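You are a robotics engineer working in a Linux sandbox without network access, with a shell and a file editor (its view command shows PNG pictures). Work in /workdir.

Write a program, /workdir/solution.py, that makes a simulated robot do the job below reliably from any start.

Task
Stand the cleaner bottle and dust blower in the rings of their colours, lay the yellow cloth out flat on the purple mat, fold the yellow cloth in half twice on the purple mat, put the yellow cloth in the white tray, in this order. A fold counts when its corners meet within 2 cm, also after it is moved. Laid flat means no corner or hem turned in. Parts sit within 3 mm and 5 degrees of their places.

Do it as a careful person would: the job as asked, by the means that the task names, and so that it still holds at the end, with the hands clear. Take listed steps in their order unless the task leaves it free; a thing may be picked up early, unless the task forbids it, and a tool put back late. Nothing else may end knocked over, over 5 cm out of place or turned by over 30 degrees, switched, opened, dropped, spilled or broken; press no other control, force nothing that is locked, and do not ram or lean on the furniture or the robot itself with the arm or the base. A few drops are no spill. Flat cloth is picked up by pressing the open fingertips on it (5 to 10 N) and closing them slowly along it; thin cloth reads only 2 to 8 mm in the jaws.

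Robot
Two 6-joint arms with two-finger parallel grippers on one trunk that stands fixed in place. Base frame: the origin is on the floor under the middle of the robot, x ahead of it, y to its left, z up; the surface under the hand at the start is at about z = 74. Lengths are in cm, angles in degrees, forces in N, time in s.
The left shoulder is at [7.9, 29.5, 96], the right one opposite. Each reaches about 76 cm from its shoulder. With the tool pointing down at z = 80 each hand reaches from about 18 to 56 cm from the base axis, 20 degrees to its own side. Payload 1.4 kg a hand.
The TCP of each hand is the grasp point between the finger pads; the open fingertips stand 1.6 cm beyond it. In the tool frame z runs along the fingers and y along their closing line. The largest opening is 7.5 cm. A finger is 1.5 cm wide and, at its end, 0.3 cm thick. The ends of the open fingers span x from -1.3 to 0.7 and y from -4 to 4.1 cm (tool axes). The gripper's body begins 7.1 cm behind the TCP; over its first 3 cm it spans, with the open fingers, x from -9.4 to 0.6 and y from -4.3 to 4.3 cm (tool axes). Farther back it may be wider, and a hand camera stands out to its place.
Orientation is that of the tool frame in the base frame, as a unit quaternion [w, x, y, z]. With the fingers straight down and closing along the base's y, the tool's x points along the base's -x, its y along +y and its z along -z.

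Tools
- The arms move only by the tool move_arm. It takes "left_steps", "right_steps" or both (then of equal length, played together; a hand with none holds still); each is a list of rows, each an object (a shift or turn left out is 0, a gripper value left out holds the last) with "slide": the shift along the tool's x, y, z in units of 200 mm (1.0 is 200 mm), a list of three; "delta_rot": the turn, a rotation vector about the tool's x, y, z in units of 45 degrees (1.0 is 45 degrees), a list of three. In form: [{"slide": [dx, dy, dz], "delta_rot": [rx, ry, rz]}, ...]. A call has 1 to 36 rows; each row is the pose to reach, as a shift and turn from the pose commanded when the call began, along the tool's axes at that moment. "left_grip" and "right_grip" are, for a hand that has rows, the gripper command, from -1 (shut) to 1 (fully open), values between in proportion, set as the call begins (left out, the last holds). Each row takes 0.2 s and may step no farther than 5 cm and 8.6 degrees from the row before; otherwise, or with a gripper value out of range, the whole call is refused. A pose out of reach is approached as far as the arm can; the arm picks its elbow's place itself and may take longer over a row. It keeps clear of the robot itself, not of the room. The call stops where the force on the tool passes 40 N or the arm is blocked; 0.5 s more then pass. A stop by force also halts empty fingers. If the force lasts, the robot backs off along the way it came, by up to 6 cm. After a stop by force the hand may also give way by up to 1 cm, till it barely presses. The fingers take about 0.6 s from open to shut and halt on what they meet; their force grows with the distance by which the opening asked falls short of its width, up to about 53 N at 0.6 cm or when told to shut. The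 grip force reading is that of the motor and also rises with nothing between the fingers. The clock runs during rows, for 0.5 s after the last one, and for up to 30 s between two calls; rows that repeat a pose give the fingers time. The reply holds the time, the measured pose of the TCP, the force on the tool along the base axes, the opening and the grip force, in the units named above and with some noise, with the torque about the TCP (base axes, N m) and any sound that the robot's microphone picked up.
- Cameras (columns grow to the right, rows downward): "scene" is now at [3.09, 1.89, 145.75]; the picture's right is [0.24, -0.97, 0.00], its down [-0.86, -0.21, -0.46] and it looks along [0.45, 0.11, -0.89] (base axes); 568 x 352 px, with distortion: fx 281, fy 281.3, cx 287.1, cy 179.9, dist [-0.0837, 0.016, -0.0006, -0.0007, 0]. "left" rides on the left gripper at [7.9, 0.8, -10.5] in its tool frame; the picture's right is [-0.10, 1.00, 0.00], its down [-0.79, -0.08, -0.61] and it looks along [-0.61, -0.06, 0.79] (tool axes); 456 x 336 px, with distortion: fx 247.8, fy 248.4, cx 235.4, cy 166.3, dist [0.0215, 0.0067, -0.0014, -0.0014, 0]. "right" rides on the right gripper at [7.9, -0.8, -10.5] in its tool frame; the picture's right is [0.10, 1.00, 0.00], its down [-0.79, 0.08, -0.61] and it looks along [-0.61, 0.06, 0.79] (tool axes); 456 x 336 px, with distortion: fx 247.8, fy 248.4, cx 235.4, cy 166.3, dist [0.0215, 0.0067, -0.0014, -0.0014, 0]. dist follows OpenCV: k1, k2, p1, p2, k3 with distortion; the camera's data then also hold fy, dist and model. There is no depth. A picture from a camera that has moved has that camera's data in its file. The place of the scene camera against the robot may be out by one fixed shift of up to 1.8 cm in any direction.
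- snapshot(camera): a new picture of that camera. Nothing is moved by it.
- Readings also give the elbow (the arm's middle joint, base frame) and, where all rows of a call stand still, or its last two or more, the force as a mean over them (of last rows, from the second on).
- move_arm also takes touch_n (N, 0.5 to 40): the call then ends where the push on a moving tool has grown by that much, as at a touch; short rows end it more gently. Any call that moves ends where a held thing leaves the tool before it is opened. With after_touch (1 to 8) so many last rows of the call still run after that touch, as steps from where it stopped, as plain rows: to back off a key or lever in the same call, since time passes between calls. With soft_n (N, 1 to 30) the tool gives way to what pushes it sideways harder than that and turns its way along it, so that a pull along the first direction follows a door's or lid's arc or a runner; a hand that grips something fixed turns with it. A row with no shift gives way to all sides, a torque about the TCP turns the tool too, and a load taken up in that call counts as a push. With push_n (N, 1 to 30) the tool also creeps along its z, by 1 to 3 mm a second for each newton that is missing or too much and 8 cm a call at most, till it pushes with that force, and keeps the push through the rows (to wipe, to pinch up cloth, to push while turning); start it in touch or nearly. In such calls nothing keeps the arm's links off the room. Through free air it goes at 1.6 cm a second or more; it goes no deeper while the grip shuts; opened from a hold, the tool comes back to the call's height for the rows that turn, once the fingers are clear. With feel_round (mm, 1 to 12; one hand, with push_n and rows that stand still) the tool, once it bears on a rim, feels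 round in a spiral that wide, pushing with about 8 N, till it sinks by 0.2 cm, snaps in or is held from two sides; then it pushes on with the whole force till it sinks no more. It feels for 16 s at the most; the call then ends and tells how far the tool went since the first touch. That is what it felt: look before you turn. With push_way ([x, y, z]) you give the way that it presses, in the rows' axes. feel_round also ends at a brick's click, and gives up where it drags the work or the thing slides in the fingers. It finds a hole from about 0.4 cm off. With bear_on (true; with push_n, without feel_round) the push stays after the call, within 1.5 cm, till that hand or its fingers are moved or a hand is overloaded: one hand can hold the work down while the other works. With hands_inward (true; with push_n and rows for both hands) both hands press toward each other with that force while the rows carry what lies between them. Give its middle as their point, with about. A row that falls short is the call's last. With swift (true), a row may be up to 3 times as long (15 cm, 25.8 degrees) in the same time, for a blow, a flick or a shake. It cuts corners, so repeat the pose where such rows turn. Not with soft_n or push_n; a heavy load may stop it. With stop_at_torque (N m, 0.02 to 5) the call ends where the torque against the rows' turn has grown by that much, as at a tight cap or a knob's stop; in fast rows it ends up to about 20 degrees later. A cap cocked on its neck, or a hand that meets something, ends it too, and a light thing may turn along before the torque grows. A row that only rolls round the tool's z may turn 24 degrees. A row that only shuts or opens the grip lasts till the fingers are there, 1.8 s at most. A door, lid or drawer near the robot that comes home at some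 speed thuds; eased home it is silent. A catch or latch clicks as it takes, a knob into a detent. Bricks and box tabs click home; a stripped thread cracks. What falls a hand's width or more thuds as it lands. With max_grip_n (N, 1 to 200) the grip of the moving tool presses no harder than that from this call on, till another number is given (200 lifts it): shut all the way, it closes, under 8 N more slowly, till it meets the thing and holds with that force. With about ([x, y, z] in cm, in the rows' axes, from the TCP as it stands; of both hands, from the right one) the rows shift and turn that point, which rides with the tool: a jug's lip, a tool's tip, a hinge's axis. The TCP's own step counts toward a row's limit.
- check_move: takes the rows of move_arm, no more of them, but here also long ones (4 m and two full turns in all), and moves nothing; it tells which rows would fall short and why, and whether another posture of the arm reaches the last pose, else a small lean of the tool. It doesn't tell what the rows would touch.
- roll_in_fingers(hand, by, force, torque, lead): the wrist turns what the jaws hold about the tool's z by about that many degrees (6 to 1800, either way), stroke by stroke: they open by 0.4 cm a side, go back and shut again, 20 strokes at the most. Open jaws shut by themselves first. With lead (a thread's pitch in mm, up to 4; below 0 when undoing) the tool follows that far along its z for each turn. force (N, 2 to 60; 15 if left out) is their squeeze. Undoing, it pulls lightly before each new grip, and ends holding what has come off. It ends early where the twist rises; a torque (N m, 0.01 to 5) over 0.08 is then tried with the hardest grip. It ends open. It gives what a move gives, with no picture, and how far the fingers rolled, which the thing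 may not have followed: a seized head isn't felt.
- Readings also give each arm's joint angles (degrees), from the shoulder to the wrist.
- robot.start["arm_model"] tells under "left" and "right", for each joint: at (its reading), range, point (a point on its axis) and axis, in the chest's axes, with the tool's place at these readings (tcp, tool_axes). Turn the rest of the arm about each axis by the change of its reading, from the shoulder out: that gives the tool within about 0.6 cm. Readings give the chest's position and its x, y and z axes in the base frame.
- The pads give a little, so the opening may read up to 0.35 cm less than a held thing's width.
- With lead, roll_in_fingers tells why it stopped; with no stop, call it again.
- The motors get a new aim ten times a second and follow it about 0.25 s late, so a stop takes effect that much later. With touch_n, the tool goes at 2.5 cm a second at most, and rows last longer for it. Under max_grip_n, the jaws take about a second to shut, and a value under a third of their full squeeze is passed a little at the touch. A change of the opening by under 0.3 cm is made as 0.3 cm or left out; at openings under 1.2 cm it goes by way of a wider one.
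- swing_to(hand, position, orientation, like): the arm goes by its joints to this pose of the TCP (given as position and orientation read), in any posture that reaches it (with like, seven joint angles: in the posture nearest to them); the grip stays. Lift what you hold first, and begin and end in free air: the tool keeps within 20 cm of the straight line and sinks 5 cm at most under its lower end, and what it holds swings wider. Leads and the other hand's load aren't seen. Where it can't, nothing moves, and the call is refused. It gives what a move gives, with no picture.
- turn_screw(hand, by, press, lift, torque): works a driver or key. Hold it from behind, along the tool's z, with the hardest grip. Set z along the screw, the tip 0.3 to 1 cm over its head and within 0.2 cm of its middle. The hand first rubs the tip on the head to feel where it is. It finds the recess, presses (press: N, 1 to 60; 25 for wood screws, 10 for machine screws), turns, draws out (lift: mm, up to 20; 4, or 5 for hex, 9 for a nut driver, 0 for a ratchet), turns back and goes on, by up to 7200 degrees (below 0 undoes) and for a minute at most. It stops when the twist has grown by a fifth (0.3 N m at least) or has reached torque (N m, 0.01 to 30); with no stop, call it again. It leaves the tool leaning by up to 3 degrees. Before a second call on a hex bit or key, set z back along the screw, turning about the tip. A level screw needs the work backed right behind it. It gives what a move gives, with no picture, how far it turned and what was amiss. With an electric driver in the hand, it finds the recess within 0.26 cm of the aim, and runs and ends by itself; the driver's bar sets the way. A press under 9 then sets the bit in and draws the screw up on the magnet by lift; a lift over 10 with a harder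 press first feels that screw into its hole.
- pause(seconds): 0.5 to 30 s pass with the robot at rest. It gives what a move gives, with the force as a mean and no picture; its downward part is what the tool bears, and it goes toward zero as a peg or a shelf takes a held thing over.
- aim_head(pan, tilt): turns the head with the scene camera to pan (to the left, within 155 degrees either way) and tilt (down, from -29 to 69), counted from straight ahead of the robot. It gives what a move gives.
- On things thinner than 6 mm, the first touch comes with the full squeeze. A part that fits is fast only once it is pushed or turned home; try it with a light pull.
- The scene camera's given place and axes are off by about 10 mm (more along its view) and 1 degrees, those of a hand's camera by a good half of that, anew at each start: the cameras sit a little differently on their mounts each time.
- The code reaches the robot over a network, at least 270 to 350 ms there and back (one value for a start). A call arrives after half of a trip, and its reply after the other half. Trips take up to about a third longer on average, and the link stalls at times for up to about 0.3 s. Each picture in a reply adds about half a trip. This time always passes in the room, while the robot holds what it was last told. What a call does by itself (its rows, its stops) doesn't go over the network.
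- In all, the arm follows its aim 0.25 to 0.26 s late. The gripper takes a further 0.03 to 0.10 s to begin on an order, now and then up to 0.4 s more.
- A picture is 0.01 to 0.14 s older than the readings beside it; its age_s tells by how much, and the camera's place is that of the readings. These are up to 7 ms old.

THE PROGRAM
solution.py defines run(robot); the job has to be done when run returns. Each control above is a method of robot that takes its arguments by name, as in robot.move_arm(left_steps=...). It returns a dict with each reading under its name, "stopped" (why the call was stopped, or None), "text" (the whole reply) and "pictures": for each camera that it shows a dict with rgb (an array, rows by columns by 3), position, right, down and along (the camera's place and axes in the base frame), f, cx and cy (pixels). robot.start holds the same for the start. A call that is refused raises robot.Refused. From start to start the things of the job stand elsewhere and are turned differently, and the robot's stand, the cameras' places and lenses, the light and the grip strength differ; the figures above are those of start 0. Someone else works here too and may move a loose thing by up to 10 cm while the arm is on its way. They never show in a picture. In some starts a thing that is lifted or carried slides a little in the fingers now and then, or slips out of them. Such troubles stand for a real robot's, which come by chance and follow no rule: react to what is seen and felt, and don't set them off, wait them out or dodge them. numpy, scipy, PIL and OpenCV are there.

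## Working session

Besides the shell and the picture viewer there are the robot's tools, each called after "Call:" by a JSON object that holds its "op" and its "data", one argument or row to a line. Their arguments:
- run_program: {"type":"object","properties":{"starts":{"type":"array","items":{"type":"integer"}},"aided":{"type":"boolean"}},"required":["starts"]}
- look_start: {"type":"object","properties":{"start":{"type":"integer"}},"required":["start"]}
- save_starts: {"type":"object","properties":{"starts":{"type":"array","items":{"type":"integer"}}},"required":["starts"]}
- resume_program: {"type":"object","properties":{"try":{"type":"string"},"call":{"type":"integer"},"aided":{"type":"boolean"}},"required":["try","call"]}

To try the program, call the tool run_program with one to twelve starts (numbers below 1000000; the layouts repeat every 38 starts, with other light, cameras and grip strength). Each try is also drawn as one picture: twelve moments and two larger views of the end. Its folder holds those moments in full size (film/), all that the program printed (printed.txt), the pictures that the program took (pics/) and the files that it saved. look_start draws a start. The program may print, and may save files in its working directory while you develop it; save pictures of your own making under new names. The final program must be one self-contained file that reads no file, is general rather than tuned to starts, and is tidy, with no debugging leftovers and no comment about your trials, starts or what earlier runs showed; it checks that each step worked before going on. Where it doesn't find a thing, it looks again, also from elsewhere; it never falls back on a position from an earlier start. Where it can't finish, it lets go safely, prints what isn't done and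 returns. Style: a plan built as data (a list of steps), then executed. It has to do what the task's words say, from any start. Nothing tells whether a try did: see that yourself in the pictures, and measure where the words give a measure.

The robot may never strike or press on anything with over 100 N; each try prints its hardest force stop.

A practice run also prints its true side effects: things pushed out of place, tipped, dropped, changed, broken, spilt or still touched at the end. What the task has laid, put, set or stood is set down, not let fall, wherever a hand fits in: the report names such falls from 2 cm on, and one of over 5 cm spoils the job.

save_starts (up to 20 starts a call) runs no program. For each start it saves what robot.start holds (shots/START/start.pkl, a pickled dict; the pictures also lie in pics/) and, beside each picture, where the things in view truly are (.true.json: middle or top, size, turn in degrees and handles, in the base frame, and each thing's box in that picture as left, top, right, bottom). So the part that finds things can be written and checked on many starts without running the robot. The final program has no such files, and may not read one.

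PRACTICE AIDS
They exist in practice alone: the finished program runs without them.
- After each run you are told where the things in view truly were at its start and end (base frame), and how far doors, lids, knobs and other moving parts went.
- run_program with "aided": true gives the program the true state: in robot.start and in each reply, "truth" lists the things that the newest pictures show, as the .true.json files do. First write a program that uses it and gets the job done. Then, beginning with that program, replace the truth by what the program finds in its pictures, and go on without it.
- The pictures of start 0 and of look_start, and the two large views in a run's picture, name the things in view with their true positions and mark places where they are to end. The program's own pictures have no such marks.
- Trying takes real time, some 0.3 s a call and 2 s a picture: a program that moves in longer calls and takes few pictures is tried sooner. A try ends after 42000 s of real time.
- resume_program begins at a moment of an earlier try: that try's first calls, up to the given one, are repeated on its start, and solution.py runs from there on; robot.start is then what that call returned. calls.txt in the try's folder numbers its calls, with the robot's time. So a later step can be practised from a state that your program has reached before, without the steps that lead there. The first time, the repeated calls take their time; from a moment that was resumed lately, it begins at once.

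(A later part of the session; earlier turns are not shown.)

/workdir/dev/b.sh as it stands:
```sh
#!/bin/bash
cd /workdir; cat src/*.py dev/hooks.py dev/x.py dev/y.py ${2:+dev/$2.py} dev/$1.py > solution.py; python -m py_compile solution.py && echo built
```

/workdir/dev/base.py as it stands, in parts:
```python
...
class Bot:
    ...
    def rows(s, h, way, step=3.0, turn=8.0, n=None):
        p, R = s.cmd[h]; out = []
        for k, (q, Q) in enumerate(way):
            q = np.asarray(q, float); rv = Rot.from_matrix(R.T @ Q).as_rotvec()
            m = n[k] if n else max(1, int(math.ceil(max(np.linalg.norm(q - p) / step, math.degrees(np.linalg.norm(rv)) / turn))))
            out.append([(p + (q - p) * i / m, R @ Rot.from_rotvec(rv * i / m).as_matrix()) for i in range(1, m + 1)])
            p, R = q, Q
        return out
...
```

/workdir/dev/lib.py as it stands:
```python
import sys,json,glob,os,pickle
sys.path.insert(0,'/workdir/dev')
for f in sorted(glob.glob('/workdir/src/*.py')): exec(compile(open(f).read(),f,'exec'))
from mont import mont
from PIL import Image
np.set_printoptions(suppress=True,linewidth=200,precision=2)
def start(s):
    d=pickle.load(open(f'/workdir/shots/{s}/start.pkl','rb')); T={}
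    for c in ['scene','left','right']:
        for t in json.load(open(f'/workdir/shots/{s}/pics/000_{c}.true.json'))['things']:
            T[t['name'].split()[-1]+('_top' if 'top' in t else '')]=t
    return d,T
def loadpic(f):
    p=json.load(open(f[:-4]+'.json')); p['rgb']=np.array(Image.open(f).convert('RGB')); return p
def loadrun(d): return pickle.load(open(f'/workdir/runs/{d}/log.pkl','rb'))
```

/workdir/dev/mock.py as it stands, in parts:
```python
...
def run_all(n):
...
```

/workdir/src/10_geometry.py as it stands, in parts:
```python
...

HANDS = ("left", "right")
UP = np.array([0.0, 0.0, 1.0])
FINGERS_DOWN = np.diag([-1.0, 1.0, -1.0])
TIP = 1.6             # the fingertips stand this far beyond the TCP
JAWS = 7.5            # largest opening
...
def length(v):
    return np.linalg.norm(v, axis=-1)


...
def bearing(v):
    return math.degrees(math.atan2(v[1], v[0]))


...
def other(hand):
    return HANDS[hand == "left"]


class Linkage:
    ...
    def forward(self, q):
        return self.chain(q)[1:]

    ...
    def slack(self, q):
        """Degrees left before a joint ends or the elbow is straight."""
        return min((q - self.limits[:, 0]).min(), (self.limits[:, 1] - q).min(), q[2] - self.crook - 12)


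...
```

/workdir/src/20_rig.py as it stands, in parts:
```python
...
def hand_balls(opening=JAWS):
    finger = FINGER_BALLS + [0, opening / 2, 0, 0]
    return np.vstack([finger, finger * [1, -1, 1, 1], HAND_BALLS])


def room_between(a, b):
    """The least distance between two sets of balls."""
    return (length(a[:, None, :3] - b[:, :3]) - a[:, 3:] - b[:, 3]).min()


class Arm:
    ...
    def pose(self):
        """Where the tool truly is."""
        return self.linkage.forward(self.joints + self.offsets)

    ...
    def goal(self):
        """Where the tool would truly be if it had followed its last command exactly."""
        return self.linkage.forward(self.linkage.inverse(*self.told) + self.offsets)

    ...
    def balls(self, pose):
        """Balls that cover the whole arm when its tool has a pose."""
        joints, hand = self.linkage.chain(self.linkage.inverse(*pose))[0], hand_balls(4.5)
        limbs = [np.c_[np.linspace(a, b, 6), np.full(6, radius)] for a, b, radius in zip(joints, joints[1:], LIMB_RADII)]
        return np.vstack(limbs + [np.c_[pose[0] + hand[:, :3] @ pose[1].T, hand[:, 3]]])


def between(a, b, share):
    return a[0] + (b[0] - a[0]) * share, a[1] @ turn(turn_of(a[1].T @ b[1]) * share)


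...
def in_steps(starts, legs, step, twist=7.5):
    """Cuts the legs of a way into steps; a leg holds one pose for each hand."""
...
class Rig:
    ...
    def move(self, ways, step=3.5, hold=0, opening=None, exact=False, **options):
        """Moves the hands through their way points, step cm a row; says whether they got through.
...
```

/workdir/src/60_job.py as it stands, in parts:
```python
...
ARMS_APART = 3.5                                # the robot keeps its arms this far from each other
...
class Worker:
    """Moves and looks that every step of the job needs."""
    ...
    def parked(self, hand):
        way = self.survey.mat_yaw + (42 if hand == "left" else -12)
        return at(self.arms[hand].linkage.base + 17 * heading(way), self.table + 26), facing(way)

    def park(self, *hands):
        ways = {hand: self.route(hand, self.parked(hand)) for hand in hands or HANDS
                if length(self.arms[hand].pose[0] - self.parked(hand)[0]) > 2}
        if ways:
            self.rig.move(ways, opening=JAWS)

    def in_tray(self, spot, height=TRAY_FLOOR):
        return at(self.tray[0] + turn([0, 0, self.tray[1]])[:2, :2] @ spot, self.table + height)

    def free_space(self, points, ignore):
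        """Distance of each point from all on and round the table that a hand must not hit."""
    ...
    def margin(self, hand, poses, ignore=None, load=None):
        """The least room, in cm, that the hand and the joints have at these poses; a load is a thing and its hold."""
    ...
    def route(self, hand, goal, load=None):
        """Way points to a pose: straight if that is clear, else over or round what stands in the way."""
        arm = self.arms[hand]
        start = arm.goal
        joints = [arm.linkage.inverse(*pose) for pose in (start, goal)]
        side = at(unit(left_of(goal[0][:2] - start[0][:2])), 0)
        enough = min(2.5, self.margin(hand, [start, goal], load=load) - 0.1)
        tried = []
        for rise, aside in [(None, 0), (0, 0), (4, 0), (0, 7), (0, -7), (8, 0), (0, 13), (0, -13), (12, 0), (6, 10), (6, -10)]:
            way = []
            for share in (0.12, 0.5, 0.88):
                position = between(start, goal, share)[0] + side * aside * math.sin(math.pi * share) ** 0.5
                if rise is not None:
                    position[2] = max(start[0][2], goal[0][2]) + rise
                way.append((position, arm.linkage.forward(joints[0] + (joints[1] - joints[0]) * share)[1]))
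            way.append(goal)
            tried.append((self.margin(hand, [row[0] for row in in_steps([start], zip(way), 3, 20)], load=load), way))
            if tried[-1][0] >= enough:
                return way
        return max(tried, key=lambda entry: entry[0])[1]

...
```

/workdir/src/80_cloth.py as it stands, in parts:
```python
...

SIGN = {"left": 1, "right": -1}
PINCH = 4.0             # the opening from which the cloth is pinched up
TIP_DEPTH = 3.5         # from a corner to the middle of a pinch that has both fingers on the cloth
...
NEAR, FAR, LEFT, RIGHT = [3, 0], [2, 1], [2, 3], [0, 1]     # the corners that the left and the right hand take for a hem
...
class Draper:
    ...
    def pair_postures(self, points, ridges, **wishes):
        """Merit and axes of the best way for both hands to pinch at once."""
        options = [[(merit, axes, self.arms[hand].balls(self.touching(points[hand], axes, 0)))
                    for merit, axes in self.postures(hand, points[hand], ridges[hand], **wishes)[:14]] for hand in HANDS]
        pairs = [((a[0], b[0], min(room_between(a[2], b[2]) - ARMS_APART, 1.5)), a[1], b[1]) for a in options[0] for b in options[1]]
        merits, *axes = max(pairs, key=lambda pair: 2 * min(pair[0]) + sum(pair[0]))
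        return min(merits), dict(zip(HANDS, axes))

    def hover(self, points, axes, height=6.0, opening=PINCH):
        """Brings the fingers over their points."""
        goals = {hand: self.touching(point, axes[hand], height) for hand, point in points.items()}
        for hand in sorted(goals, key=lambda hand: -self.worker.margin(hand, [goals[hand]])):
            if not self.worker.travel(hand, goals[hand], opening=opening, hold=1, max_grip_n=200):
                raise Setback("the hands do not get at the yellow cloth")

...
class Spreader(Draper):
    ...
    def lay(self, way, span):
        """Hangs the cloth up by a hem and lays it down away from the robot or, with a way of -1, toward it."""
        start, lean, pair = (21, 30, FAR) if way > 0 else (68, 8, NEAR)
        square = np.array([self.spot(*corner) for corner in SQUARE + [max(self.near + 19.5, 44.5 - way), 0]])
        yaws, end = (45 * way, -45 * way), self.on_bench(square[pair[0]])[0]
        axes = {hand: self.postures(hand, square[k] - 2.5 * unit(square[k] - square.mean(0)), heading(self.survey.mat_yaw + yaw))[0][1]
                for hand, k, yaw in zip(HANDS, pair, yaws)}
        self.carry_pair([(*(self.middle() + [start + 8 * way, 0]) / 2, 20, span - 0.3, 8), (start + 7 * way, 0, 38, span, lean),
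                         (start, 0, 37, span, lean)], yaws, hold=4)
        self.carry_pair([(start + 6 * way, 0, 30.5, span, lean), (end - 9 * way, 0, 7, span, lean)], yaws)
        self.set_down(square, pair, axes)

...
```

```bash
cd /workdir && python - <<'E'
s=open('src/60_job.py').read()
old=s[s.index("        for rise, aside in [(None, 0)"):s.index("            way.append(goal)")]
new='''        for rise, aside in [(None, 0), (0, 0), (4, 0), (0, 7), (0, -7), (0, None), (8, 0), (0, 13), (0, -13), (12, 0), (6, 10), (6, -10)]:
            way = []
            for share in (0.12, 0.3, 0.5, 0.7, 0.88):
                position, axes = arm.linkage.forward(joints[0] + (joints[1] - joints[0]) * share)
                if aside is not None:
                    position = between(start, goal, share)[0] + side * aside * math.sin(math.pi * share) ** 0.5
                if rise is not None:
                    position[2] = max(start[0][2], goal[0][2]) + rise
                way.append((position, axes))
'''
s=s.replace(old,new)
open('src/60_job.py','w').write(s)
s=open('src/80_cloth.py').read()
s=s.replace("min(room_between(a[2], b[2]) - ARMS_APART, 1.5))","min(room_between(a[2], b[2]) - ARMS_APART - 2, 1.5))")
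s=s.replace("(21, 30, FAR)","(22.5, 20, FAR)")
open('src/80_cloth.py','w').write(s)
E
python dev/mock.py SM 17 27 5 9 2>&1 | grep -v " ok [1-9][0-9]" | tail -80
```

```text
start 17 mat [54.6  3.6] tray [-14.   38.3]
     bear_down<pinch<pinch_tips<lay_by_hem<<lambda><step {'room': '-1.1@2/10'}
     pinch<pinch_tips<lay_by_hem<<lambda><step {'room': '-1.1@1/2'}
     carry_pair<lay<lay_by_hem<<lambda><step {'room': '-0.6@0/30'}
     set_down<lay<lay_by_hem<<lambda><step {'room': '-0.1@3/4'}
     set_down<lay<lay_by_hem<<lambda><step {'room': '-0.1@0/4'}
     bear_down<set_down<lay<lay_by_hem<<lambda><step {'room': '-0.1@0/4'}
     bear_down<set_down<lay<lay_by_hem<<lambda><step {'room': '-0.1@0/6'}
     hover<stretch<<lambda><step {'right free': '-0.8@12/17'}
     park<overview<survey_bench<<lambda><step {'right free': '-0.7@2/18'}
     hover<stretch<<lambda><step {'room': '-0.9@17/25'}
     bear_down<pinch<pinch_tips<lift_hem<<lambda><step {'room': '-0.1@2/10'}
     pinch<pinch_tips<lift_hem<<lambda><step {'room': '-0.1@0/2'}
   not reached
   lift_hem [2, 3] ok 5s
   not reached
   lift_hem [0, 1] ok 0s
start 27 mat [54.6 -6.4] tray [-14.   38.3]
   no hem
   lay -25 1 ok 5s
     park<overview<survey_bench<<lambda><step {'left free': '-0.6@3/18'}
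     park<overview<survey_bench<<lambda><step {'left free': '-0.6@3/18'}
     hover<stretch<<lambda><step {'left free': '-2.0@17/23'}
     park<overview<survey_bench<<lambda><step {'left free': '-1.6@6/25'}
     park<overview<survey_bench<<lambda><step {'left free': '-0.6@7/22'}
   not reached
   lift_hem [2, 3] ok 4s
   not reached
   lift_hem [0, 1] ok 0s
     park<overview<survey_bench<<lambda><step {'left free': '-0.3@3/18'}
start 5 mat [59.6  3.6] tray [-14.   38.3]
     bear_down<pinch<pinch_tips<lay_by_hem<<lambda><step {'room': '-1.0@2/10'}
     pinch<pinch_tips<lay_by_hem<<lambda><step {'room': '-1.0@1/2'}
     carry_pair<lay<lay_by_hem<<lambda><step {'room': '-0.5@0/30'}
     set_down<lay<lay_by_hem<<lambda><step {'room': '-0.1@3/4'}
     set_down<lay<lay_by_hem<<lambda><step {'room': '-0.1@2/4'}
     bear_down<set_down<lay<lay_by_hem<<lambda><step {'room': '-0.1@0/4'}
     bear_down<set_down<lay<lay_by_hem<<lambda><step {'room': '-0.1@0/6'}
     hover<stretch<<lambda><step {'right free': '-0.7@14/19'}
     park<overview<survey_bench<<lambda><step {'right free': '-0.7@2/18'}
     hover<stretch<<lambda><step {'room': '-0.9@17/25'}
     bear_down<pinch<pinch_tips<lift_hem<<lambda><step {'room': '-0.1@2/10'}
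     pinch<pinch_tips<lift_hem<<lambda><step {'room': '-0.1@0/2'}
   not reached
   lift_hem [2, 3] ok 5s
   not reached
   lift_hem [0, 1] ok 0s
start 9 mat [49.6  3.6] tray [-14.   38.3]
     set_down<lay<lay_by_hem<<lambda><step {'room': '-0.1@3/4'}
     set_down<lay<lay_by_hem<<lambda><step {'room': '-0.1@2/4'}
     bear_down<set_down<lay<lay_by_hem<<lambda><step {'room': '-0.1@0/4'}
     bear_down<set_down<lay<lay_by_hem<<lambda><step {'room': '-0.1@0/6'}
     hover<stretch<<lambda><step {'room': '-0.8@21/28'}
     bear_down<pinch<pinch_tips<lift_hem<<lambda><step {'room': '-0.1@2/10'}
     pinch<pinch_tips<lift_hem<<lambda><step {'room': '-0.1@0/2'}
   not reached
   lift_hem [2, 3] ok 6s
   not reached
   lift_hem [0, 1] ok 0s
```

```bash
cd /workdir && cat > /tmp/dbgroute.py <<'E'
import sys
src=open('/workdir/dev/mock.py').read().split("MODE=sys.argv[1]")[0]
exec(src)
_route=Worker.route
def route(w,hand,goal,load=None):
    way=_route(w,hand,goal,load); arm=w.arms[hand]; rows=[r[0] for r in in_steps([arm.goal],zip(way),3,20)]
    m=[w.margin(hand,[r]) for r in rows]; i=int(np.argmin(m))
    if m[i]<0.3:
        p,a=rows[i]; b=hand_balls(); pts=p+b[:,:3]@a.T; f=w.free_space(pts,None)-b[:,3]; nb=w.arms[other(hand)]
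        print('      route',hand,'to',goal[0].round(),'yaw %.0f lean %.0f'%(bearing(goal[1][:2,1])-90,math.degrees(math.acos(-goal[1][2,2]))),'worst %.1f at'%m[i],p.round(),'free %.1f ball'%f.min(),pts[f.argmin()].round(),'slack %.0f room %.1f'%(arm.slack(rows[i]),room_between(arm.balls(rows[i]),nb.balls(nb.goal))), 'ends', np.round([m[0],m[-1]],1))
    return way
Worker.route=route
MODE='M'
for n in sys.argv[1:]: run_all(int(n))
E
python /tmp/dbgroute.py 27 17 | grep -v "ok [1-9][0-9]"
```

```text
start 27 mat [54.6 -6.4] tray [-14.   38.3]
     park<overview<survey_bench<<lambda><step {'left free': '-0.6@3/18'}
     park<overview<survey_bench<<lambda><step {'left free': '-0.6@3/18'}
      route left to [ 29. -19.  80.] yaw -66 lean 38 worst -1.0 at [27. -9. 84.] free -1.0 ball [19.  0. 89.] slack 67 room 11.2 ends [2.1 3.3]
     hover<stretch<<lambda><step {'left free': '-2.0@17/23'}
      route left to [ 19.  41. 100.] yaw 42 lean 0 worst -0.6 at [27. -9. 84.] free -0.6 ball [18. -0. 89.] slack 69 room 10.4 ends [2.  1.7]
     park<overview<survey_bench<<lambda><step {'left free': '-1.6@6/25'}
     park<overview<survey_bench<<lambda><step {'left free': '-0.6@7/22'}
   not reached
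   lift_hem [2, 3] ok 4s
   not reached
   lift_hem [0, 1] ok 0s
     park<overview<survey_bench<<lambda><step {'left free': '-0.3@3/18'}
start 17 mat [54.6  3.6] tray [-14.   38.3]
      route right to [29. 15. 80.] yaw 64 lean 38 worst 0.3 at [28.  5. 84.] free 0.3 ball [19. -5. 90.] slack 60 room 11.0 ends [2.3 3.3]
     hover<stretch<<lambda><step {'right free': '-0.8@12/17'}
      route right to [ 23. -34. 100.] yaw -12 lean 0 worst 0.2 at [28.  7. 84.] free 0.2 ball [20. -3. 90.] slack 64 room 9.0 ends [2.  1.6]
     park<overview<survey_bench<<lambda><step {'right free': '-0.7@2/18'}
      route left to [ 29. -15.  80.] yaw -64 lean 31 worst -0.4 at [31. -8. 98.] free 13.5 ball [ 29. -11.  97.] slack 37 room 3.1 ends [1.9 2.8]
     hover<stretch<<lambda><step {'room': '-0.9@17/25'}
      route left to [ 19.  41. 100.] yaw 42 lean 0 worst -0.5 at [31. -9. 97.] free 13.1 ball [ 28. -12.  96.] slack 37 room 3.0 ends [2.3 1.6]
     bear_down<pinch<pinch_tips<lift_hem<<lambda><step {'room': '-0.1@2/10'}
     pinch<pinch_tips<lift_hem<<lambda><step {'room': '-0.1@0/2'}
   not reached
   lift_hem [2, 3] ok 5s
   not reached
   lift_hem [0, 1] ok 0s
```

```bash
cd /workdir && python - <<'E'
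s=open('src/60_job.py').read()
old=s[s.index("    def park(self"):s.index("    def in_tray(self")]
new='''    def park(self, *hands):
        """Gets hands out of the way; where one has crossed to the other's side, the farther one goes first."""
        places = {hand: self.arms[hand].pose[0] for hand in hands or HANDS}
        hands = sorted((hand for hand in places if length(places[hand] - self.parked(hand)[0]) > 2), key=lambda hand: -places[hand][0])
        crossed = any(SIGN[hand] * places[hand][1] < -5 for hand in hands)
        for group in [[hand] for hand in hands] if crossed else [hands]:
            if group:
                self.rig.move({hand: self.route(hand, self.parked(hand)) for hand in group}, opening=JAWS)

'''
s=s.replace(old,new)
open('src/60_job.py','w').write(s)
s=open('src/80_cloth.py').read()
s=s.replace('SIGN = {"left": 1, "right": -1}\n','')
s=s.replace("key=lambda hand: -self.worker.margin(hand, [goals[hand]])):","key=lambda hand: goals[hand][0][0]):")
s=s.replace('"""Brings the fingers over their points."""','"""Brings the fingers over their points, the nearer one first."""')
open('src/80_cloth.py','w').write(s)
s=open('src/10_geometry.py').read()
s=s.replace('HANDS = ("left", "right")\n','HANDS = ("left", "right")\nSIGN = {"left": 1, "right": -1}\n')
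open('src/10_geometry.py','w').write(s)
E
sed -i "s/^MODE='M'/MODE='MF'/" /tmp/dbgroute.py; python /tmp/dbgroute.py 27 17 9 | grep -v "ok [1-9][0-9]"; dev/b.sh e70
```

```text
start 27 mat [54.6 -6.4] tray [-14.   38.3]
     park<overview<survey_bench<<lambda><step {'left free': '-0.6@3/18'}
     park<overview<survey_bench<<lambda><step {'left free': '-0.6@3/18'}
     park<overview<survey_bench<<lambda><step {'left free': '-0.6@7/22'}
   not reached
   lift_hem [2, 3] ok 4s
   not reached
   lift_hem [0, 1] ok 0s
     park<overview<survey_bench<<lambda><step {'left free': '-0.3@3/18'}
   flat True
      route left to [30.  5. 79.] yaw -40 lean 8 worst -3.0 at [30.  5. 79.] free 2.6 ball [22. 11. 89.] slack 57 room 0.5 ends [ 2.3 -3. ]
     hover<match_hems<fold_once<step {'room': '-3.5@15/17', 'left free': '-2.2@4/17'}
      route right to [ 49. -11.  79.] yaw -40 lean 8 worst -1.6 at [37. -9. 80.] free 8.3 ball [ 28. -16.  87.] slack 57 room 1.9 ends [-1.6  2.3]
     hover<match_hems<fold_once<step {'room': '-3.0@0/17'}
start 17 mat [54.6  3.6] tray [-14.   38.3]
     bear_down<pinch<pinch_tips<lift_hem<<lambda><step {'room': '-0.1@2/10'}
     pinch<pinch_tips<lift_hem<<lambda><step {'room': '-0.1@0/2'}
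   not reached
   lift_hem [2, 3] ok 5s
   not reached
   lift_hem [0, 1] ok 0s
   flat True
      route left to [30. 10. 79.] yaw -40 lean 8 worst -3.0 at [30. 10. 79.] free 2.7 ball [23. 16. 89.] slack 55 room 0.5 ends [ 2.3 -3. ]
     hover<match_hems<fold_once<step {'room': '-3.5@15/17', 'left free': '-2.4@4/17'}
      route right to [49. -6. 79.] yaw -40 lean 8 worst -1.6 at [37. -4. 80.] free 8.3 ball [ 28. -11.  87.] slack 65 room 1.9 ends [-1.6  2.3]
     hover<match_hems<fold_once<step {'room': '-3.0@0/17'}
start 9 mat [49.6  3.6] tray [-14.   38.3]
     bear_down<pinch<pinch_tips<lift_hem<<lambda><step {'room': '-0.1@2/10'}
     pinch<pinch_tips<lift_hem<<lambda><step {'room': '-0.1@0/2'}
   not reached
   lift_hem [2, 3] ok 6s
   not reached
   lift_hem [0, 1] ok 0s
   flat True
      route left to [30. 10. 79.] yaw -40 lean 8 worst -3.0 at [30. 10. 79.] free 2.7 ball [22. 16. 89.] slack 55 room 0.5 ends [ 2.4 -3. ]
     hover<match_hems<fold_once<step {'room': '-3.5@15/17', 'left free': '-2.4@4/17'}
      route right to [49. -6. 79.] yaw -40 lean 8 worst -1.6 at [37. -4. 80.] free 8.4 ball [ 28. -11.  87.] slack 65 room 1.9 ends [-1.6  2.3]
     hover<match_hems<fold_once<step {'room': '-3.0@0/17'}
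built
```

```bash
cd /workdir && python - <<'E'
s=open('src/80_cloth.py').read()
s=s.replace("key=lambda hand: goals[hand][0][0]):","key=lambda hand: (self.worker.margin(hand, [goals[hand]]) < 0, goals[hand][0][0])):")
s=s.replace('"""Brings the fingers over their points, the nearer one first."""','"""Brings the fingers over their points, the nearer one first unless the other hand is in its way."""')
open('src/80_cloth.py','w').write(s)
E
python /tmp/dbgroute.py 27 17 | grep -v "ok [1-9][0-9]"; dev/b.sh e70
```

```text
start 27 mat [54.6 -6.4] tray [-14.   38.3]
     park<overview<survey_bench<<lambda><step {'left free': '-0.6@3/18'}
     park<overview<survey_bench<<lambda><step {'left free': '-0.6@3/18'}
     park<overview<survey_bench<<lambda><step {'left free': '-0.6@7/22'}
   not reached
   lift_hem [2, 3] ok 4s
   not reached
   lift_hem [0, 1] ok 0s
     park<overview<survey_bench<<lambda><step {'left free': '-0.3@3/18'}
   flat True
start 17 mat [54.6  3.6] tray [-14.   38.3]
     bear_down<pinch<pinch_tips<lift_hem<<lambda><step {'room': '-0.1@2/10'}
     pinch<pinch_tips<lift_hem<<lambda><step {'room': '-0.1@0/2'}
   not reached
   lift_hem [2, 3] ok 5s
   not reached
   lift_hem [0, 1] ok 0s
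   flat True
built
```

Call:
{"op": "run_program", "data": {
  "starts": [1,13,17,2,21,27,3,34,5,8,9,12],
  "aided": true
}}

```text
start 1: the program ran to its end; ended at 331 s after 187 calls; force stops 0; side effects: none; picture: runs/108_start1/film.png
truly, at the start (base frame, cm): blue screen cleaner bottle middle [46.8, 6.0, 81.2], turned 112.0 degrees; red dust blower middle [38.6, 17.0, 80.4], turned -73.0 degrees; yellow cloth middle [43.0, -30.8, 75.8], its own corners [[37.9, -27.2, 74.1], [36.4, -37.6, 74.4], [53.3, -30.5, 74.1], [43.7, -23.0, 74.1]], 26% lying open; purple mat top [49.6, -1.4, 74.0], turned -90.0 degrees; white tray top [31.8, 36.9, 74.4], turned -90.0 degrees; white tray middle [35.6, 36.9, 75.8], turned -90.0 degrees; red-taped hard disk middle [32.6, 64.8, 79.6], turned -90.0 degrees; disk holder middle [32.6, 64.8, 75.6], turned -90.0 degrees; hard disk middle [32.6, 78.2, 80.4], turned -90.0 degrees; blue hold-down bar middle [32.6, 84.8, 86.1], turned -90.0 degrees; disk dock middle [32.6, 84.8, 80.7], turned -90.0 degrees
truly, at the end (base frame, cm): blue screen cleaner bottle middle [48.2, 41.9, 81.6], turned 144.0 degrees; red dust blower middle [51.9, 30.0, 79.1], turned -67.0 degrees; yellow cloth middle [43.0, -30.8, 75.8], its own corners [[37.9, -27.2, 74.1], [36.4, -37.6, 74.4], [53.3, -30.5, 74.1], [43.7, -23.0, 74.1]], 26% lying open; purple mat top [49.6, -1.4, 74.0], turned -90.0 degrees; white tray top [31.8, 36.9, 74.4], turned -90.0 degrees; white tray middle [35.6, 36.9, 75.8], turned -90.0 degrees; red-taped hard disk middle [32.6, 64.8, 79.6], turned -90.0 degrees; disk holder middle [32.6, 64.8, 75.6], turned -90.0 degrees
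Stopped: the dust blower does not stand in its ring. Not done: stand the dust blower in the red ring; lay the yellow cloth flat on the mat.

start 13: the program ran to its end; ended at 827 s after 372 calls; force stops 0; side effects: none; picture: runs/108_start13/film.png
truly, at the start (base frame, cm): blue screen cleaner bottle middle [42.1, 4.7, 81.2], turned -74.0 degrees; red dust blower middle [52.4, 14.5, 80.4], turned 80.0 degrees; yellow cloth middle [39.1, -29.8, 75.9], its own corners [[33.8, -26.7, 74.1], [32.7, -36.9, 74.1], [44.0, -30.2, 74.1], [38.2, -20.1, 74.1]], 26% lying open; purple mat top [54.6, 8.6, 74.0], turned -90.0 degrees; white tray top [36.8, 46.9, 74.4], turned -90.0 degrees; white tray middle [40.6, 46.9, 75.8], turned -90.0 degrees
truly, at the end (base frame, cm): blue screen cleaner bottle middle [53.2, 51.9, 81.6], turned -13.0 degrees; red dust blower middle [53.0, 42.0, 80.8], turned 143.0 degrees; yellow cloth middle [48.5, 3.9, 74.3], its own corners [[30.3, 21.2, 74.7], [32.1, -13.3, 74.1], [67.3, -13.0, 74.1], [64.1, 20.2, 74.1]], 91% lying open; purple mat top [54.6, 8.6, 74.0], turned -90.0 degrees; white tray top [36.8, 46.9, 74.4], turned -90.0 degrees; white tray middle [40.6, 46.9, 75.8], turned -90.0 degrees
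Stopped: the yellow cloth does not lie flat. Not done: lay the yellow cloth flat on the mat.

start 17: the program ran to its end; ended at 1027 s after 469 calls; force stops 0; side effects: none; picture: runs/108_start17/film.png
truly, at the start (base frame, cm): blue screen cleaner bottle middle [48.7, -5.1, 81.2], turned -162.0 degrees; red dust blower middle [48.8, 9.2, 80.4], turned 52.0 degrees; yellow cloth middle [52.7, -32.6, 75.7], its own corners [[50.0, -27.2, 74.1], [43.7, -36.0, 74.3], [59.5, -34.9, 74.1], [55.4, -25.3, 74.1]], 26% lying open; purple mat top [54.6, 3.6, 74.0], turned -90.0 degrees; white tray top [36.8, 41.9, 74.4], turned -90.0 degrees; white tray middle [40.6, 41.9, 75.8], turned -90.0 degrees; red-taped hard disk middle [37.6, 69.8, 79.6], turned -90.0 degrees; disk holder middle [37.6, 69.8, 75.6], turned -90.0 degrees; hard disk middle [37.6, 83.2, 80.4], turned -90.0 degrees
truly, at the end (base frame, cm): blue screen cleaner bottle middle [53.1, 47.0, 81.6], turned -102.0 degrees; red dust blower middle [53.1, 36.8, 80.8], turned 87.0 degrees; yellow cloth middle [50.5, -2.2, 74.5], its own corners [[36.4, 11.6, 74.6], [41.1, -14.7, 74.9], [52.3, -17.3, 74.1], [59.6, 16.9, 75.1]], 71% lying open; purple mat top [54.6, 3.6, 74.0], turned -90.0 degrees; white tray top [36.8, 41.9, 74.4], turned -90.0 degrees; white tray middle [40.6, 41.9, 75.8], turned -90.0 degrees; red-taped hard disk middle [37.6, 69.8, 79.6], turned -90.0 degrees; disk holder middle [37.6, 69.8, 75.6], turned -90.0 degrees
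Stopped: the yellow cloth does not lie flat. Not done: lay the yellow cloth flat on the mat.

start 2: the program ran to its end; ended at 650 s after 282 calls; force stops 0; side effects: none; picture: runs/108_start2/film.png
truly, at the start (base frame, cm): blue screen cleaner bottle middle [45.7, 18.4, 81.2], turned -124.0 degrees; red dust blower middle [41.2, 10.5, 80.4], turned -105.0 degrees; yellow cloth middle [36.3, -31.6, 75.8], its own corners [[31.9, -27.4, 74.1], [27.0, -36.3, 75.2], [46.6, -33.2, 74.1], [37.3, -23.3, 74.1]], 25% lying open; purple mat top [49.6, 8.6, 74.0], turned -90.0 degrees; white tray top [31.8, 46.9, 74.4], turned -90.0 degrees; white tray middle [35.6, 46.9, 75.8], turned -90.0 degrees; red-taped hard disk middle [32.6, 74.8, 79.6], turned -90.0 degrees; disk holder middle [32.6, 74.8, 75.6], turned -90.0 degrees
truly, at the end (base frame, cm): blue screen cleaner bottle middle [48.1, 52.0, 81.6], turned -21.0 degrees; red dust blower middle [48.1, 41.7, 80.8], turned -62.0 degrees; yellow cloth middle [44.4, -14.8, 75.4], its own corners [[35.3, 2.2, 75.6], [35.1, -2.0, 74.6], [47.7, -24.9, 74.1], [47.8, -19.6, 74.1]], 33% lying open; purple mat top [49.6, 8.6, 74.0], turned -90.0 degrees; white tray top [31.8, 46.9, 74.4], turned -90.0 degrees; white tray middle [35.6, 46.9, 75.8], turned -90.0 degrees; disk holder middle [32.6, 74.8, 75.6], turned -90.0 degrees
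Stopped: the yellow cloth does not lie flat. Not done: lay the yellow cloth flat on the mat.

start 21: the program ran to its end; ended at 233 s after 127 calls; force stops 0; side effects: none; picture: runs/108_start21/film.png
truly, at the start (base frame, cm): blue screen cleaner bottle middle [41.0, 13.5, 81.2], turned -9.0 degrees; red dust blower middle [52.7, 16.5, 80.4], turned 133.0 degrees; yellow cloth middle [47.1, -31.4, 75.6], its own corners [[43.0, -27.0, 74.1], [39.8, -37.8, 74.1], [54.7, -30.5, 74.1], [50.8, -23.4, 74.2]], 24% lying open; purple mat top [59.6, 3.6, 74.0], turned -90.0 degrees; white tray top [41.8, 41.9, 74.4], turned -90.0 degrees; white tray middle [45.6, 41.9, 75.8], turned -90.0 degrees
truly, at the end (base frame, cm): blue screen cleaner bottle middle [65.0, 48.5, 78.0], turned -28.0 degrees; red dust blower middle [52.7, 16.5, 80.4], turned 133.0 degrees; yellow cloth middle [47.1, -31.4, 75.6], its own corners [[43.0, -27.0, 74.1], [39.8, -37.8, 74.1], [54.7, -30.5, 74.1], [50.8, -23.4, 74.2]], 24% lying open; purple mat top [59.6, 3.6, 74.0], turned -90.0 degrees; white tray top [41.8, 41.9, 74.4], turned -90.0 degrees; white tray middle [45.6, 41.9, 75.8], turned -90.0 degrees; red-taped hard disk middle [42.6, 69.8, 79.6], turned -90.0 degrees; disk holder middle [42.6, 69.8, 75.6], turned -90.0 degrees
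Stopped: the cleaner bottle does not stand in its ring. Not done: stand the cleaner bottle in the blue ring; stand the dust blower in the red ring; lay the yellow cloth flat on the mat.

start 27: the program ran to its end; ended at 895 s after 408 calls; force stops 0; side effects: none; picture: runs/108_start27/film.png
truly, at the start (base frame, cm): blue screen cleaner bottle middle [44.3, -2.3, 81.2], turned 140.0 degrees; red dust blower middle [59.8, -0.9, 80.4], turned 164.0 degrees; yellow cloth middle [48.4, -41.1, 75.7], its own corners [[43.8, -37.1, 74.1], [41.4, -48.6, 74.2], [58.0, -40.8, 74.1], [48.2, -34.5, 74.1]], 27% lying open; purple mat top [54.6, -6.4, 74.0], turned -90.0 degrees; white tray top [36.8, 31.9, 74.4], turned -90.0 degrees; red-taped hard disk middle [37.6, 59.8, 79.6], turned -90.0 degrees; white tray middle [40.6, 31.9, 75.8], turned -90.0 degrees; disk holder middle [37.6, 59.8, 75.6], turned -90.0 degrees; hard disk middle [37.6, 73.2, 80.4], turned -90.0 degrees; blue hold-down bar middle [37.6, 79.8, 86.1], turned -90.0 degrees; disk dock middle [37.6, 79.8, 80.7], turned -90.0 degrees
truly, at the end (base frame, cm): blue screen cleaner bottle middle [53.1, 36.9, 81.6], turned -170.0 degrees; red dust blower middle [53.1, 27.0, 80.8], turned -170.0 degrees; yellow cloth middle [43.7, -6.3, 74.3], its own corners [[26.5, 11.7, 74.3], [30.7, -22.2, 75.8], [60.9, -24.3, 75.1], [59.4, 10.2, 74.1]], 90% lying open; purple mat top [54.6, -6.4, 74.0], turned -90.0 degrees; white tray top [36.8, 31.9, 74.4], turned -90.0 degrees; red-taped hard disk middle [37.6, 59.8, 79.6], turned -90.0 degrees; white tray middle [40.6, 31.9, 75.8], turned -90.0 degrees; disk holder middle [37.6, 59.8, 75.6], turned -90.0 degrees
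Stopped: the yellow cloth does not lie flat. Not done: lay the yellow cloth flat on the mat.

start 3: the program ran to its end; ended at 841 s after 393 calls; force stops 0; side effects: none; picture: runs/108_start3/film.png
truly, at the start (base frame, cm): blue screen cleaner bottle middle [47.9, 4.4, 81.2], turned 11.0 degrees; red dust blower middle [39.9, 13.2, 80.4], turned -119.0 degrees; yellow cloth middle [41.8, -27.1, 75.7], its own corners [[37.3, -22.7, 74.1], [34.2, -32.4, 74.1], [46.9, -29.4, 74.5], [43.5, -18.8, 74.1]], 26% lying open; purple mat top [49.6, 3.6, 74.0], turned -90.0 degrees; white tray top [31.8, 41.9, 74.4], turned -90.0 degrees; white tray middle [35.6, 41.9, 75.8], turned -90.0 degrees
truly, at the end (base frame, cm): blue screen cleaner bottle middle [48.1, 47.0, 81.6], turned 50.0 degrees; red dust blower middle [47.9, 36.8, 80.8], turned -68.0 degrees; yellow cloth middle [45.9, 1.2, 74.2], its own corners [[65.0, -15.0, 74.3], [29.8, -18.1, 74.1], [27.6, 17.2, 74.5], [60.5, 18.9, 76.7]], 98% lying open; purple mat top [49.6, 3.6, 74.0], turned -90.0 degrees; white tray top [31.8, 41.9, 74.4], turned -90.0 degrees; white tray middle [35.6, 41.9, 75.8], turned -90.0 degrees; red-taped hard disk middle [32.6, 69.8, 79.6], turned -90.0 degrees; disk holder middle [32.6, 69.8, 75.6], turned -90.0 degrees

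start 34: the program ran to its end; ended at 370 s after 194 calls; force stops 0; side effects: none; picture: runs/108_start34/film.png
truly, at the start (base frame, cm): blue screen cleaner bottle middle [40.5, 5.3, 81.2], turned 10.0 degrees; red dust blower middle [51.0, -4.6, 80.4], turned -152.0 degrees; yellow cloth middle [43.6, -36.0, 75.8], its own corners [[37.7, -33.3, 74.1], [38.3, -43.9, 74.2], [51.7, -34.0, 74.1], [43.3, -26.7, 74.1]], 27% lying open; purple mat top [54.6, -1.4, 74.0], turned -90.0 degrees; white tray top [36.8, 36.9, 74.4], turned -90.0 degrees; white tray middle [40.6, 36.9, 75.8], turned -90.0 degrees; red-taped hard disk middle [37.6, 64.8, 79.6], turned -90.0 degrees; disk holder middle [37.6, 64.8, 75.6], turned -90.0 degrees; hard disk middle [37.6, 78.2, 80.4], turned -90.0 degrees; blue hold-down bar middle [37.6, 84.8, 86.1], turned -90.0 degrees
truly, at the end (base frame, cm): blue screen cleaner bottle middle [53.1, 42.0, 81.6], turned 59.0 degrees; red dust blower middle [55.7, 7.8, 76.3], turned -112.0 degrees; yellow cloth middle [43.6, -36.0, 75.8], its own corners [[37.7, -33.3, 74.1], [38.3, -43.9, 74.2], [51.7, -34.0, 74.1], [43.3, -26.7, 74.1]], 27% lying open; purple mat top [54.6, -1.4, 74.0], turned -90.0 degrees; white tray top [36.8, 36.9, 74.4], turned -90.0 degrees; white tray middle [40.6, 36.9, 75.8], turned -90.0 degrees; red-taped hard disk middle [37.6, 64.8, 79.6], turned -90.0 degrees; disk holder middle [37.6, 64.8, 75.6], turned -90.0 degrees
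Stopped: the dust blower does not stand in its ring. Not done: stand the dust blower in the red ring; lay the yellow cloth flat on the mat.

start 5: the program ran to its end; ended at 417 s after 191 calls; force stops 0; side effects: none; picture: runs/108_start5/film.png
truly, at the start (base frame, cm): blue screen cleaner bottle middle [48.3, 19.9, 81.2], turned -175.0 degrees; red dust blower middle [52.3, 8.8, 80.4], turned -170.0 degrees; yellow cloth middle [49.4, -29.5, 75.9], its own corners [[48.5, -23.5, 74.1], [39.0, -29.7, 74.3], [54.5, -33.4, 74.1], [53.4, -23.1, 75.4]], 24% lying open; purple mat top [59.6, 3.6, 74.0], turned -90.0 degrees; white tray top [41.8, 41.9, 74.4], turned -90.0 degrees; white tray middle [45.6, 41.9, 75.8], turned -90.0 degrees; red-taped hard disk middle [42.6, 69.8, 79.6], turned -90.0 degrees; disk holder middle [42.6, 69.8, 75.6], turned -90.0 degrees; hard disk middle [42.6, 83.2, 80.4], turned -90.0 degrees
truly, at the end (base frame, cm): blue screen cleaner bottle middle [57.9, 46.8, 81.6], turned -143.0 degrees; red dust blower middle [58.1, 36.8, 80.8], turned -141.0 degrees; yellow cloth middle [44.5, 0.8, 74.1], its own corners [[61.4, -16.0, 75.9], [62.0, 18.8, 74.1], [26.9, 18.4, 74.1], [27.3, -16.9, 75.4]], 100% lying open; purple mat top [59.6, 3.6, 74.0], turned -90.0 degrees; white tray top [41.8, 41.9, 74.4], turned -90.0 degrees; white tray middle [45.6, 41.9, 75.8], turned -90.0 degrees; red-taped hard disk middle [42.6, 69.8, 79.6], turned -90.0 degrees; disk holder middle [42.6, 69.8, 75.6], turned -90.0 degrees

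start 8: the program ran to its end; ended at 817 s after 398 calls; force stops 0; side effects: none; picture: runs/108_start8/film.png
truly, at the start (base frame, cm): blue screen cleaner bottle middle [37.3, 6.0, 81.2], turned -162.0 degrees; red dust blower middle [41.3, 19.5, 80.4], turned -7.0 degrees; yellow cloth middle [39.0, -26.7, 75.8], its own corners [[33.2, -24.3, 74.1], [33.0, -34.9, 74.1], [47.1, -24.6, 74.1], [37.1, -18.3, 74.4]], 30% lying open; purple mat top [54.6, 8.6, 74.0], turned -90.0 degrees; white tray top [36.8, 46.9, 74.4], turned -90.0 degrees; white tray middle [40.6, 46.9, 75.8], turned -90.0 degrees
truly, at the end (base frame, cm): blue screen cleaner bottle middle [52.9, 51.9, 81.6], turned -101.0 degrees; red dust blower middle [53.1, 41.9, 80.8], turned 22.0 degrees; yellow cloth middle [46.1, 4.7, 74.3], its own corners [[32.7, 25.0, 74.1], [27.1, -10.1, 74.1], [60.1, -15.1, 74.1], [64.3, 16.8, 74.1]], 89% lying open; purple mat top [54.6, 8.6, 74.0], turned -90.0 degrees; white tray top [36.8, 46.9, 74.4], turned -90.0 degrees; white tray middle [40.6, 46.9, 75.8], turned -90.0 degrees; red-taped hard disk middle [37.6, 74.8, 79.6], turned -90.0 degrees
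Stopped: the yellow cloth does not lie flat. Not done: lay the yellow cloth flat on the mat.

start 9: the program ran to its end; ended at 925 s after 428 calls; force stops 0; side effects: none; picture: runs/108_start9/film.png
truly, at the start (base frame, cm): blue screen cleaner bottle middle [41.1, 13.7, 81.2], turned -42.0 degrees; red dust blower middle [38.4, 1.0, 80.4], turned -60.0 degrees; yellow cloth middle [43.7, -37.0, 76.0], its own corners [[39.2, -33.6, 74.1], [36.5, -43.1, 74.1], [51.5, -36.6, 74.1], [42.5, -29.6, 76.3]], 24% lying open; purple mat top [49.6, 3.6, 74.0], turned -90.0 degrees; white tray top [31.8, 41.9, 74.4], turned -90.0 degrees; white tray middle [35.6, 41.9, 75.8], turned -90.0 degrees; red-taped hard disk middle [32.6, 69.8, 79.6], turned -90.0 degrees; disk holder middle [32.6, 69.8, 75.6], turned -90.0 degrees; hard disk middle [32.6, 83.2, 80.4], turned -90.0 degrees
truly, at the end (base frame, cm): blue screen cleaner bottle middle [48.1, 46.9, 81.6], turned 4.0 degrees; red dust blower middle [47.9, 37.1, 80.8], turned 20.0 degrees; yellow cloth middle [46.3, 3.8, 74.3], its own corners [[25.4, 18.1, 74.1], [59.5, 21.6, 76.6], [62.5, -8.6, 74.1], [34.0, -15.2, 76.1]], 89% lying open; purple mat top [49.6, 3.6, 74.0], turned -90.0 degrees; white tray top [31.8, 41.9, 74.4], turned -90.0 degrees; white tray middle [35.6, 41.9, 75.8], turned -90.0 degrees; red-taped hard disk middle [32.6, 69.8, 79.6], turned -90.0 degrees; disk holder middle [32.6, 69.8, 75.6], turned -90.0 degrees
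Stopped: the yellow cloth does not lie flat. Not done: lay the yellow cloth flat on the mat.

start 12: the program ran to its end; ended at 268 s after 154 calls; force stops 0; side effects: none; picture: runs/108_start12/film.png
truly, at the start (base frame, cm): blue screen cleaner bottle middle [56.1, 5.6, 81.2], turned -9.0 degrees; red dust blower middle [31.3, 10.8, 80.4], turned -28.0 degrees; yellow cloth middle [50.2, -32.2, 75.8], its own corners [[45.2, -29.0, 74.1], [43.9, -39.7, 74.2], [57.2, -31.7, 74.1], [50.3, -22.8, 74.2]], 27% lying open; purple mat top [54.6, 3.6, 74.0], turned -90.0 degrees; white tray top [36.8, 41.9, 74.4], turned -90.0 degrees; white tray middle [40.6, 41.9, 75.8], turned -90.0 degrees
truly, at the end (base frame, cm): blue screen cleaner bottle middle [52.9, 46.8, 81.6], turned 39.0 degrees; red dust blower middle [57.1, 38.0, 79.7], turned 41.0 degrees; yellow cloth middle [50.2, -32.2, 75.8], its own corners [[45.2, -29.0, 74.1], [43.9, -39.7, 74.2], [57.2, -31.7, 74.1], [50.3, -22.8, 74.2]], 27% lying open; purple mat top [54.6, 3.6, 74.0], turned -90.0 degrees; white tray top [36.7, 41.9, 74.4], turned -90.0 degrees; white tray middle [40.6, 41.9, 75.8], turned -90.0 degrees; red-taped hard disk middle [37.6, 69.8, 79.6], turned -90.0 degrees; disk holder middle [37.6, 69.8, 75.6], turned -90.0 degrees
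Stopped: the dust blower does not stand in its ring. Not done: stand the dust blower in the red ring; lay the yellow cloth flat on the mat.
```

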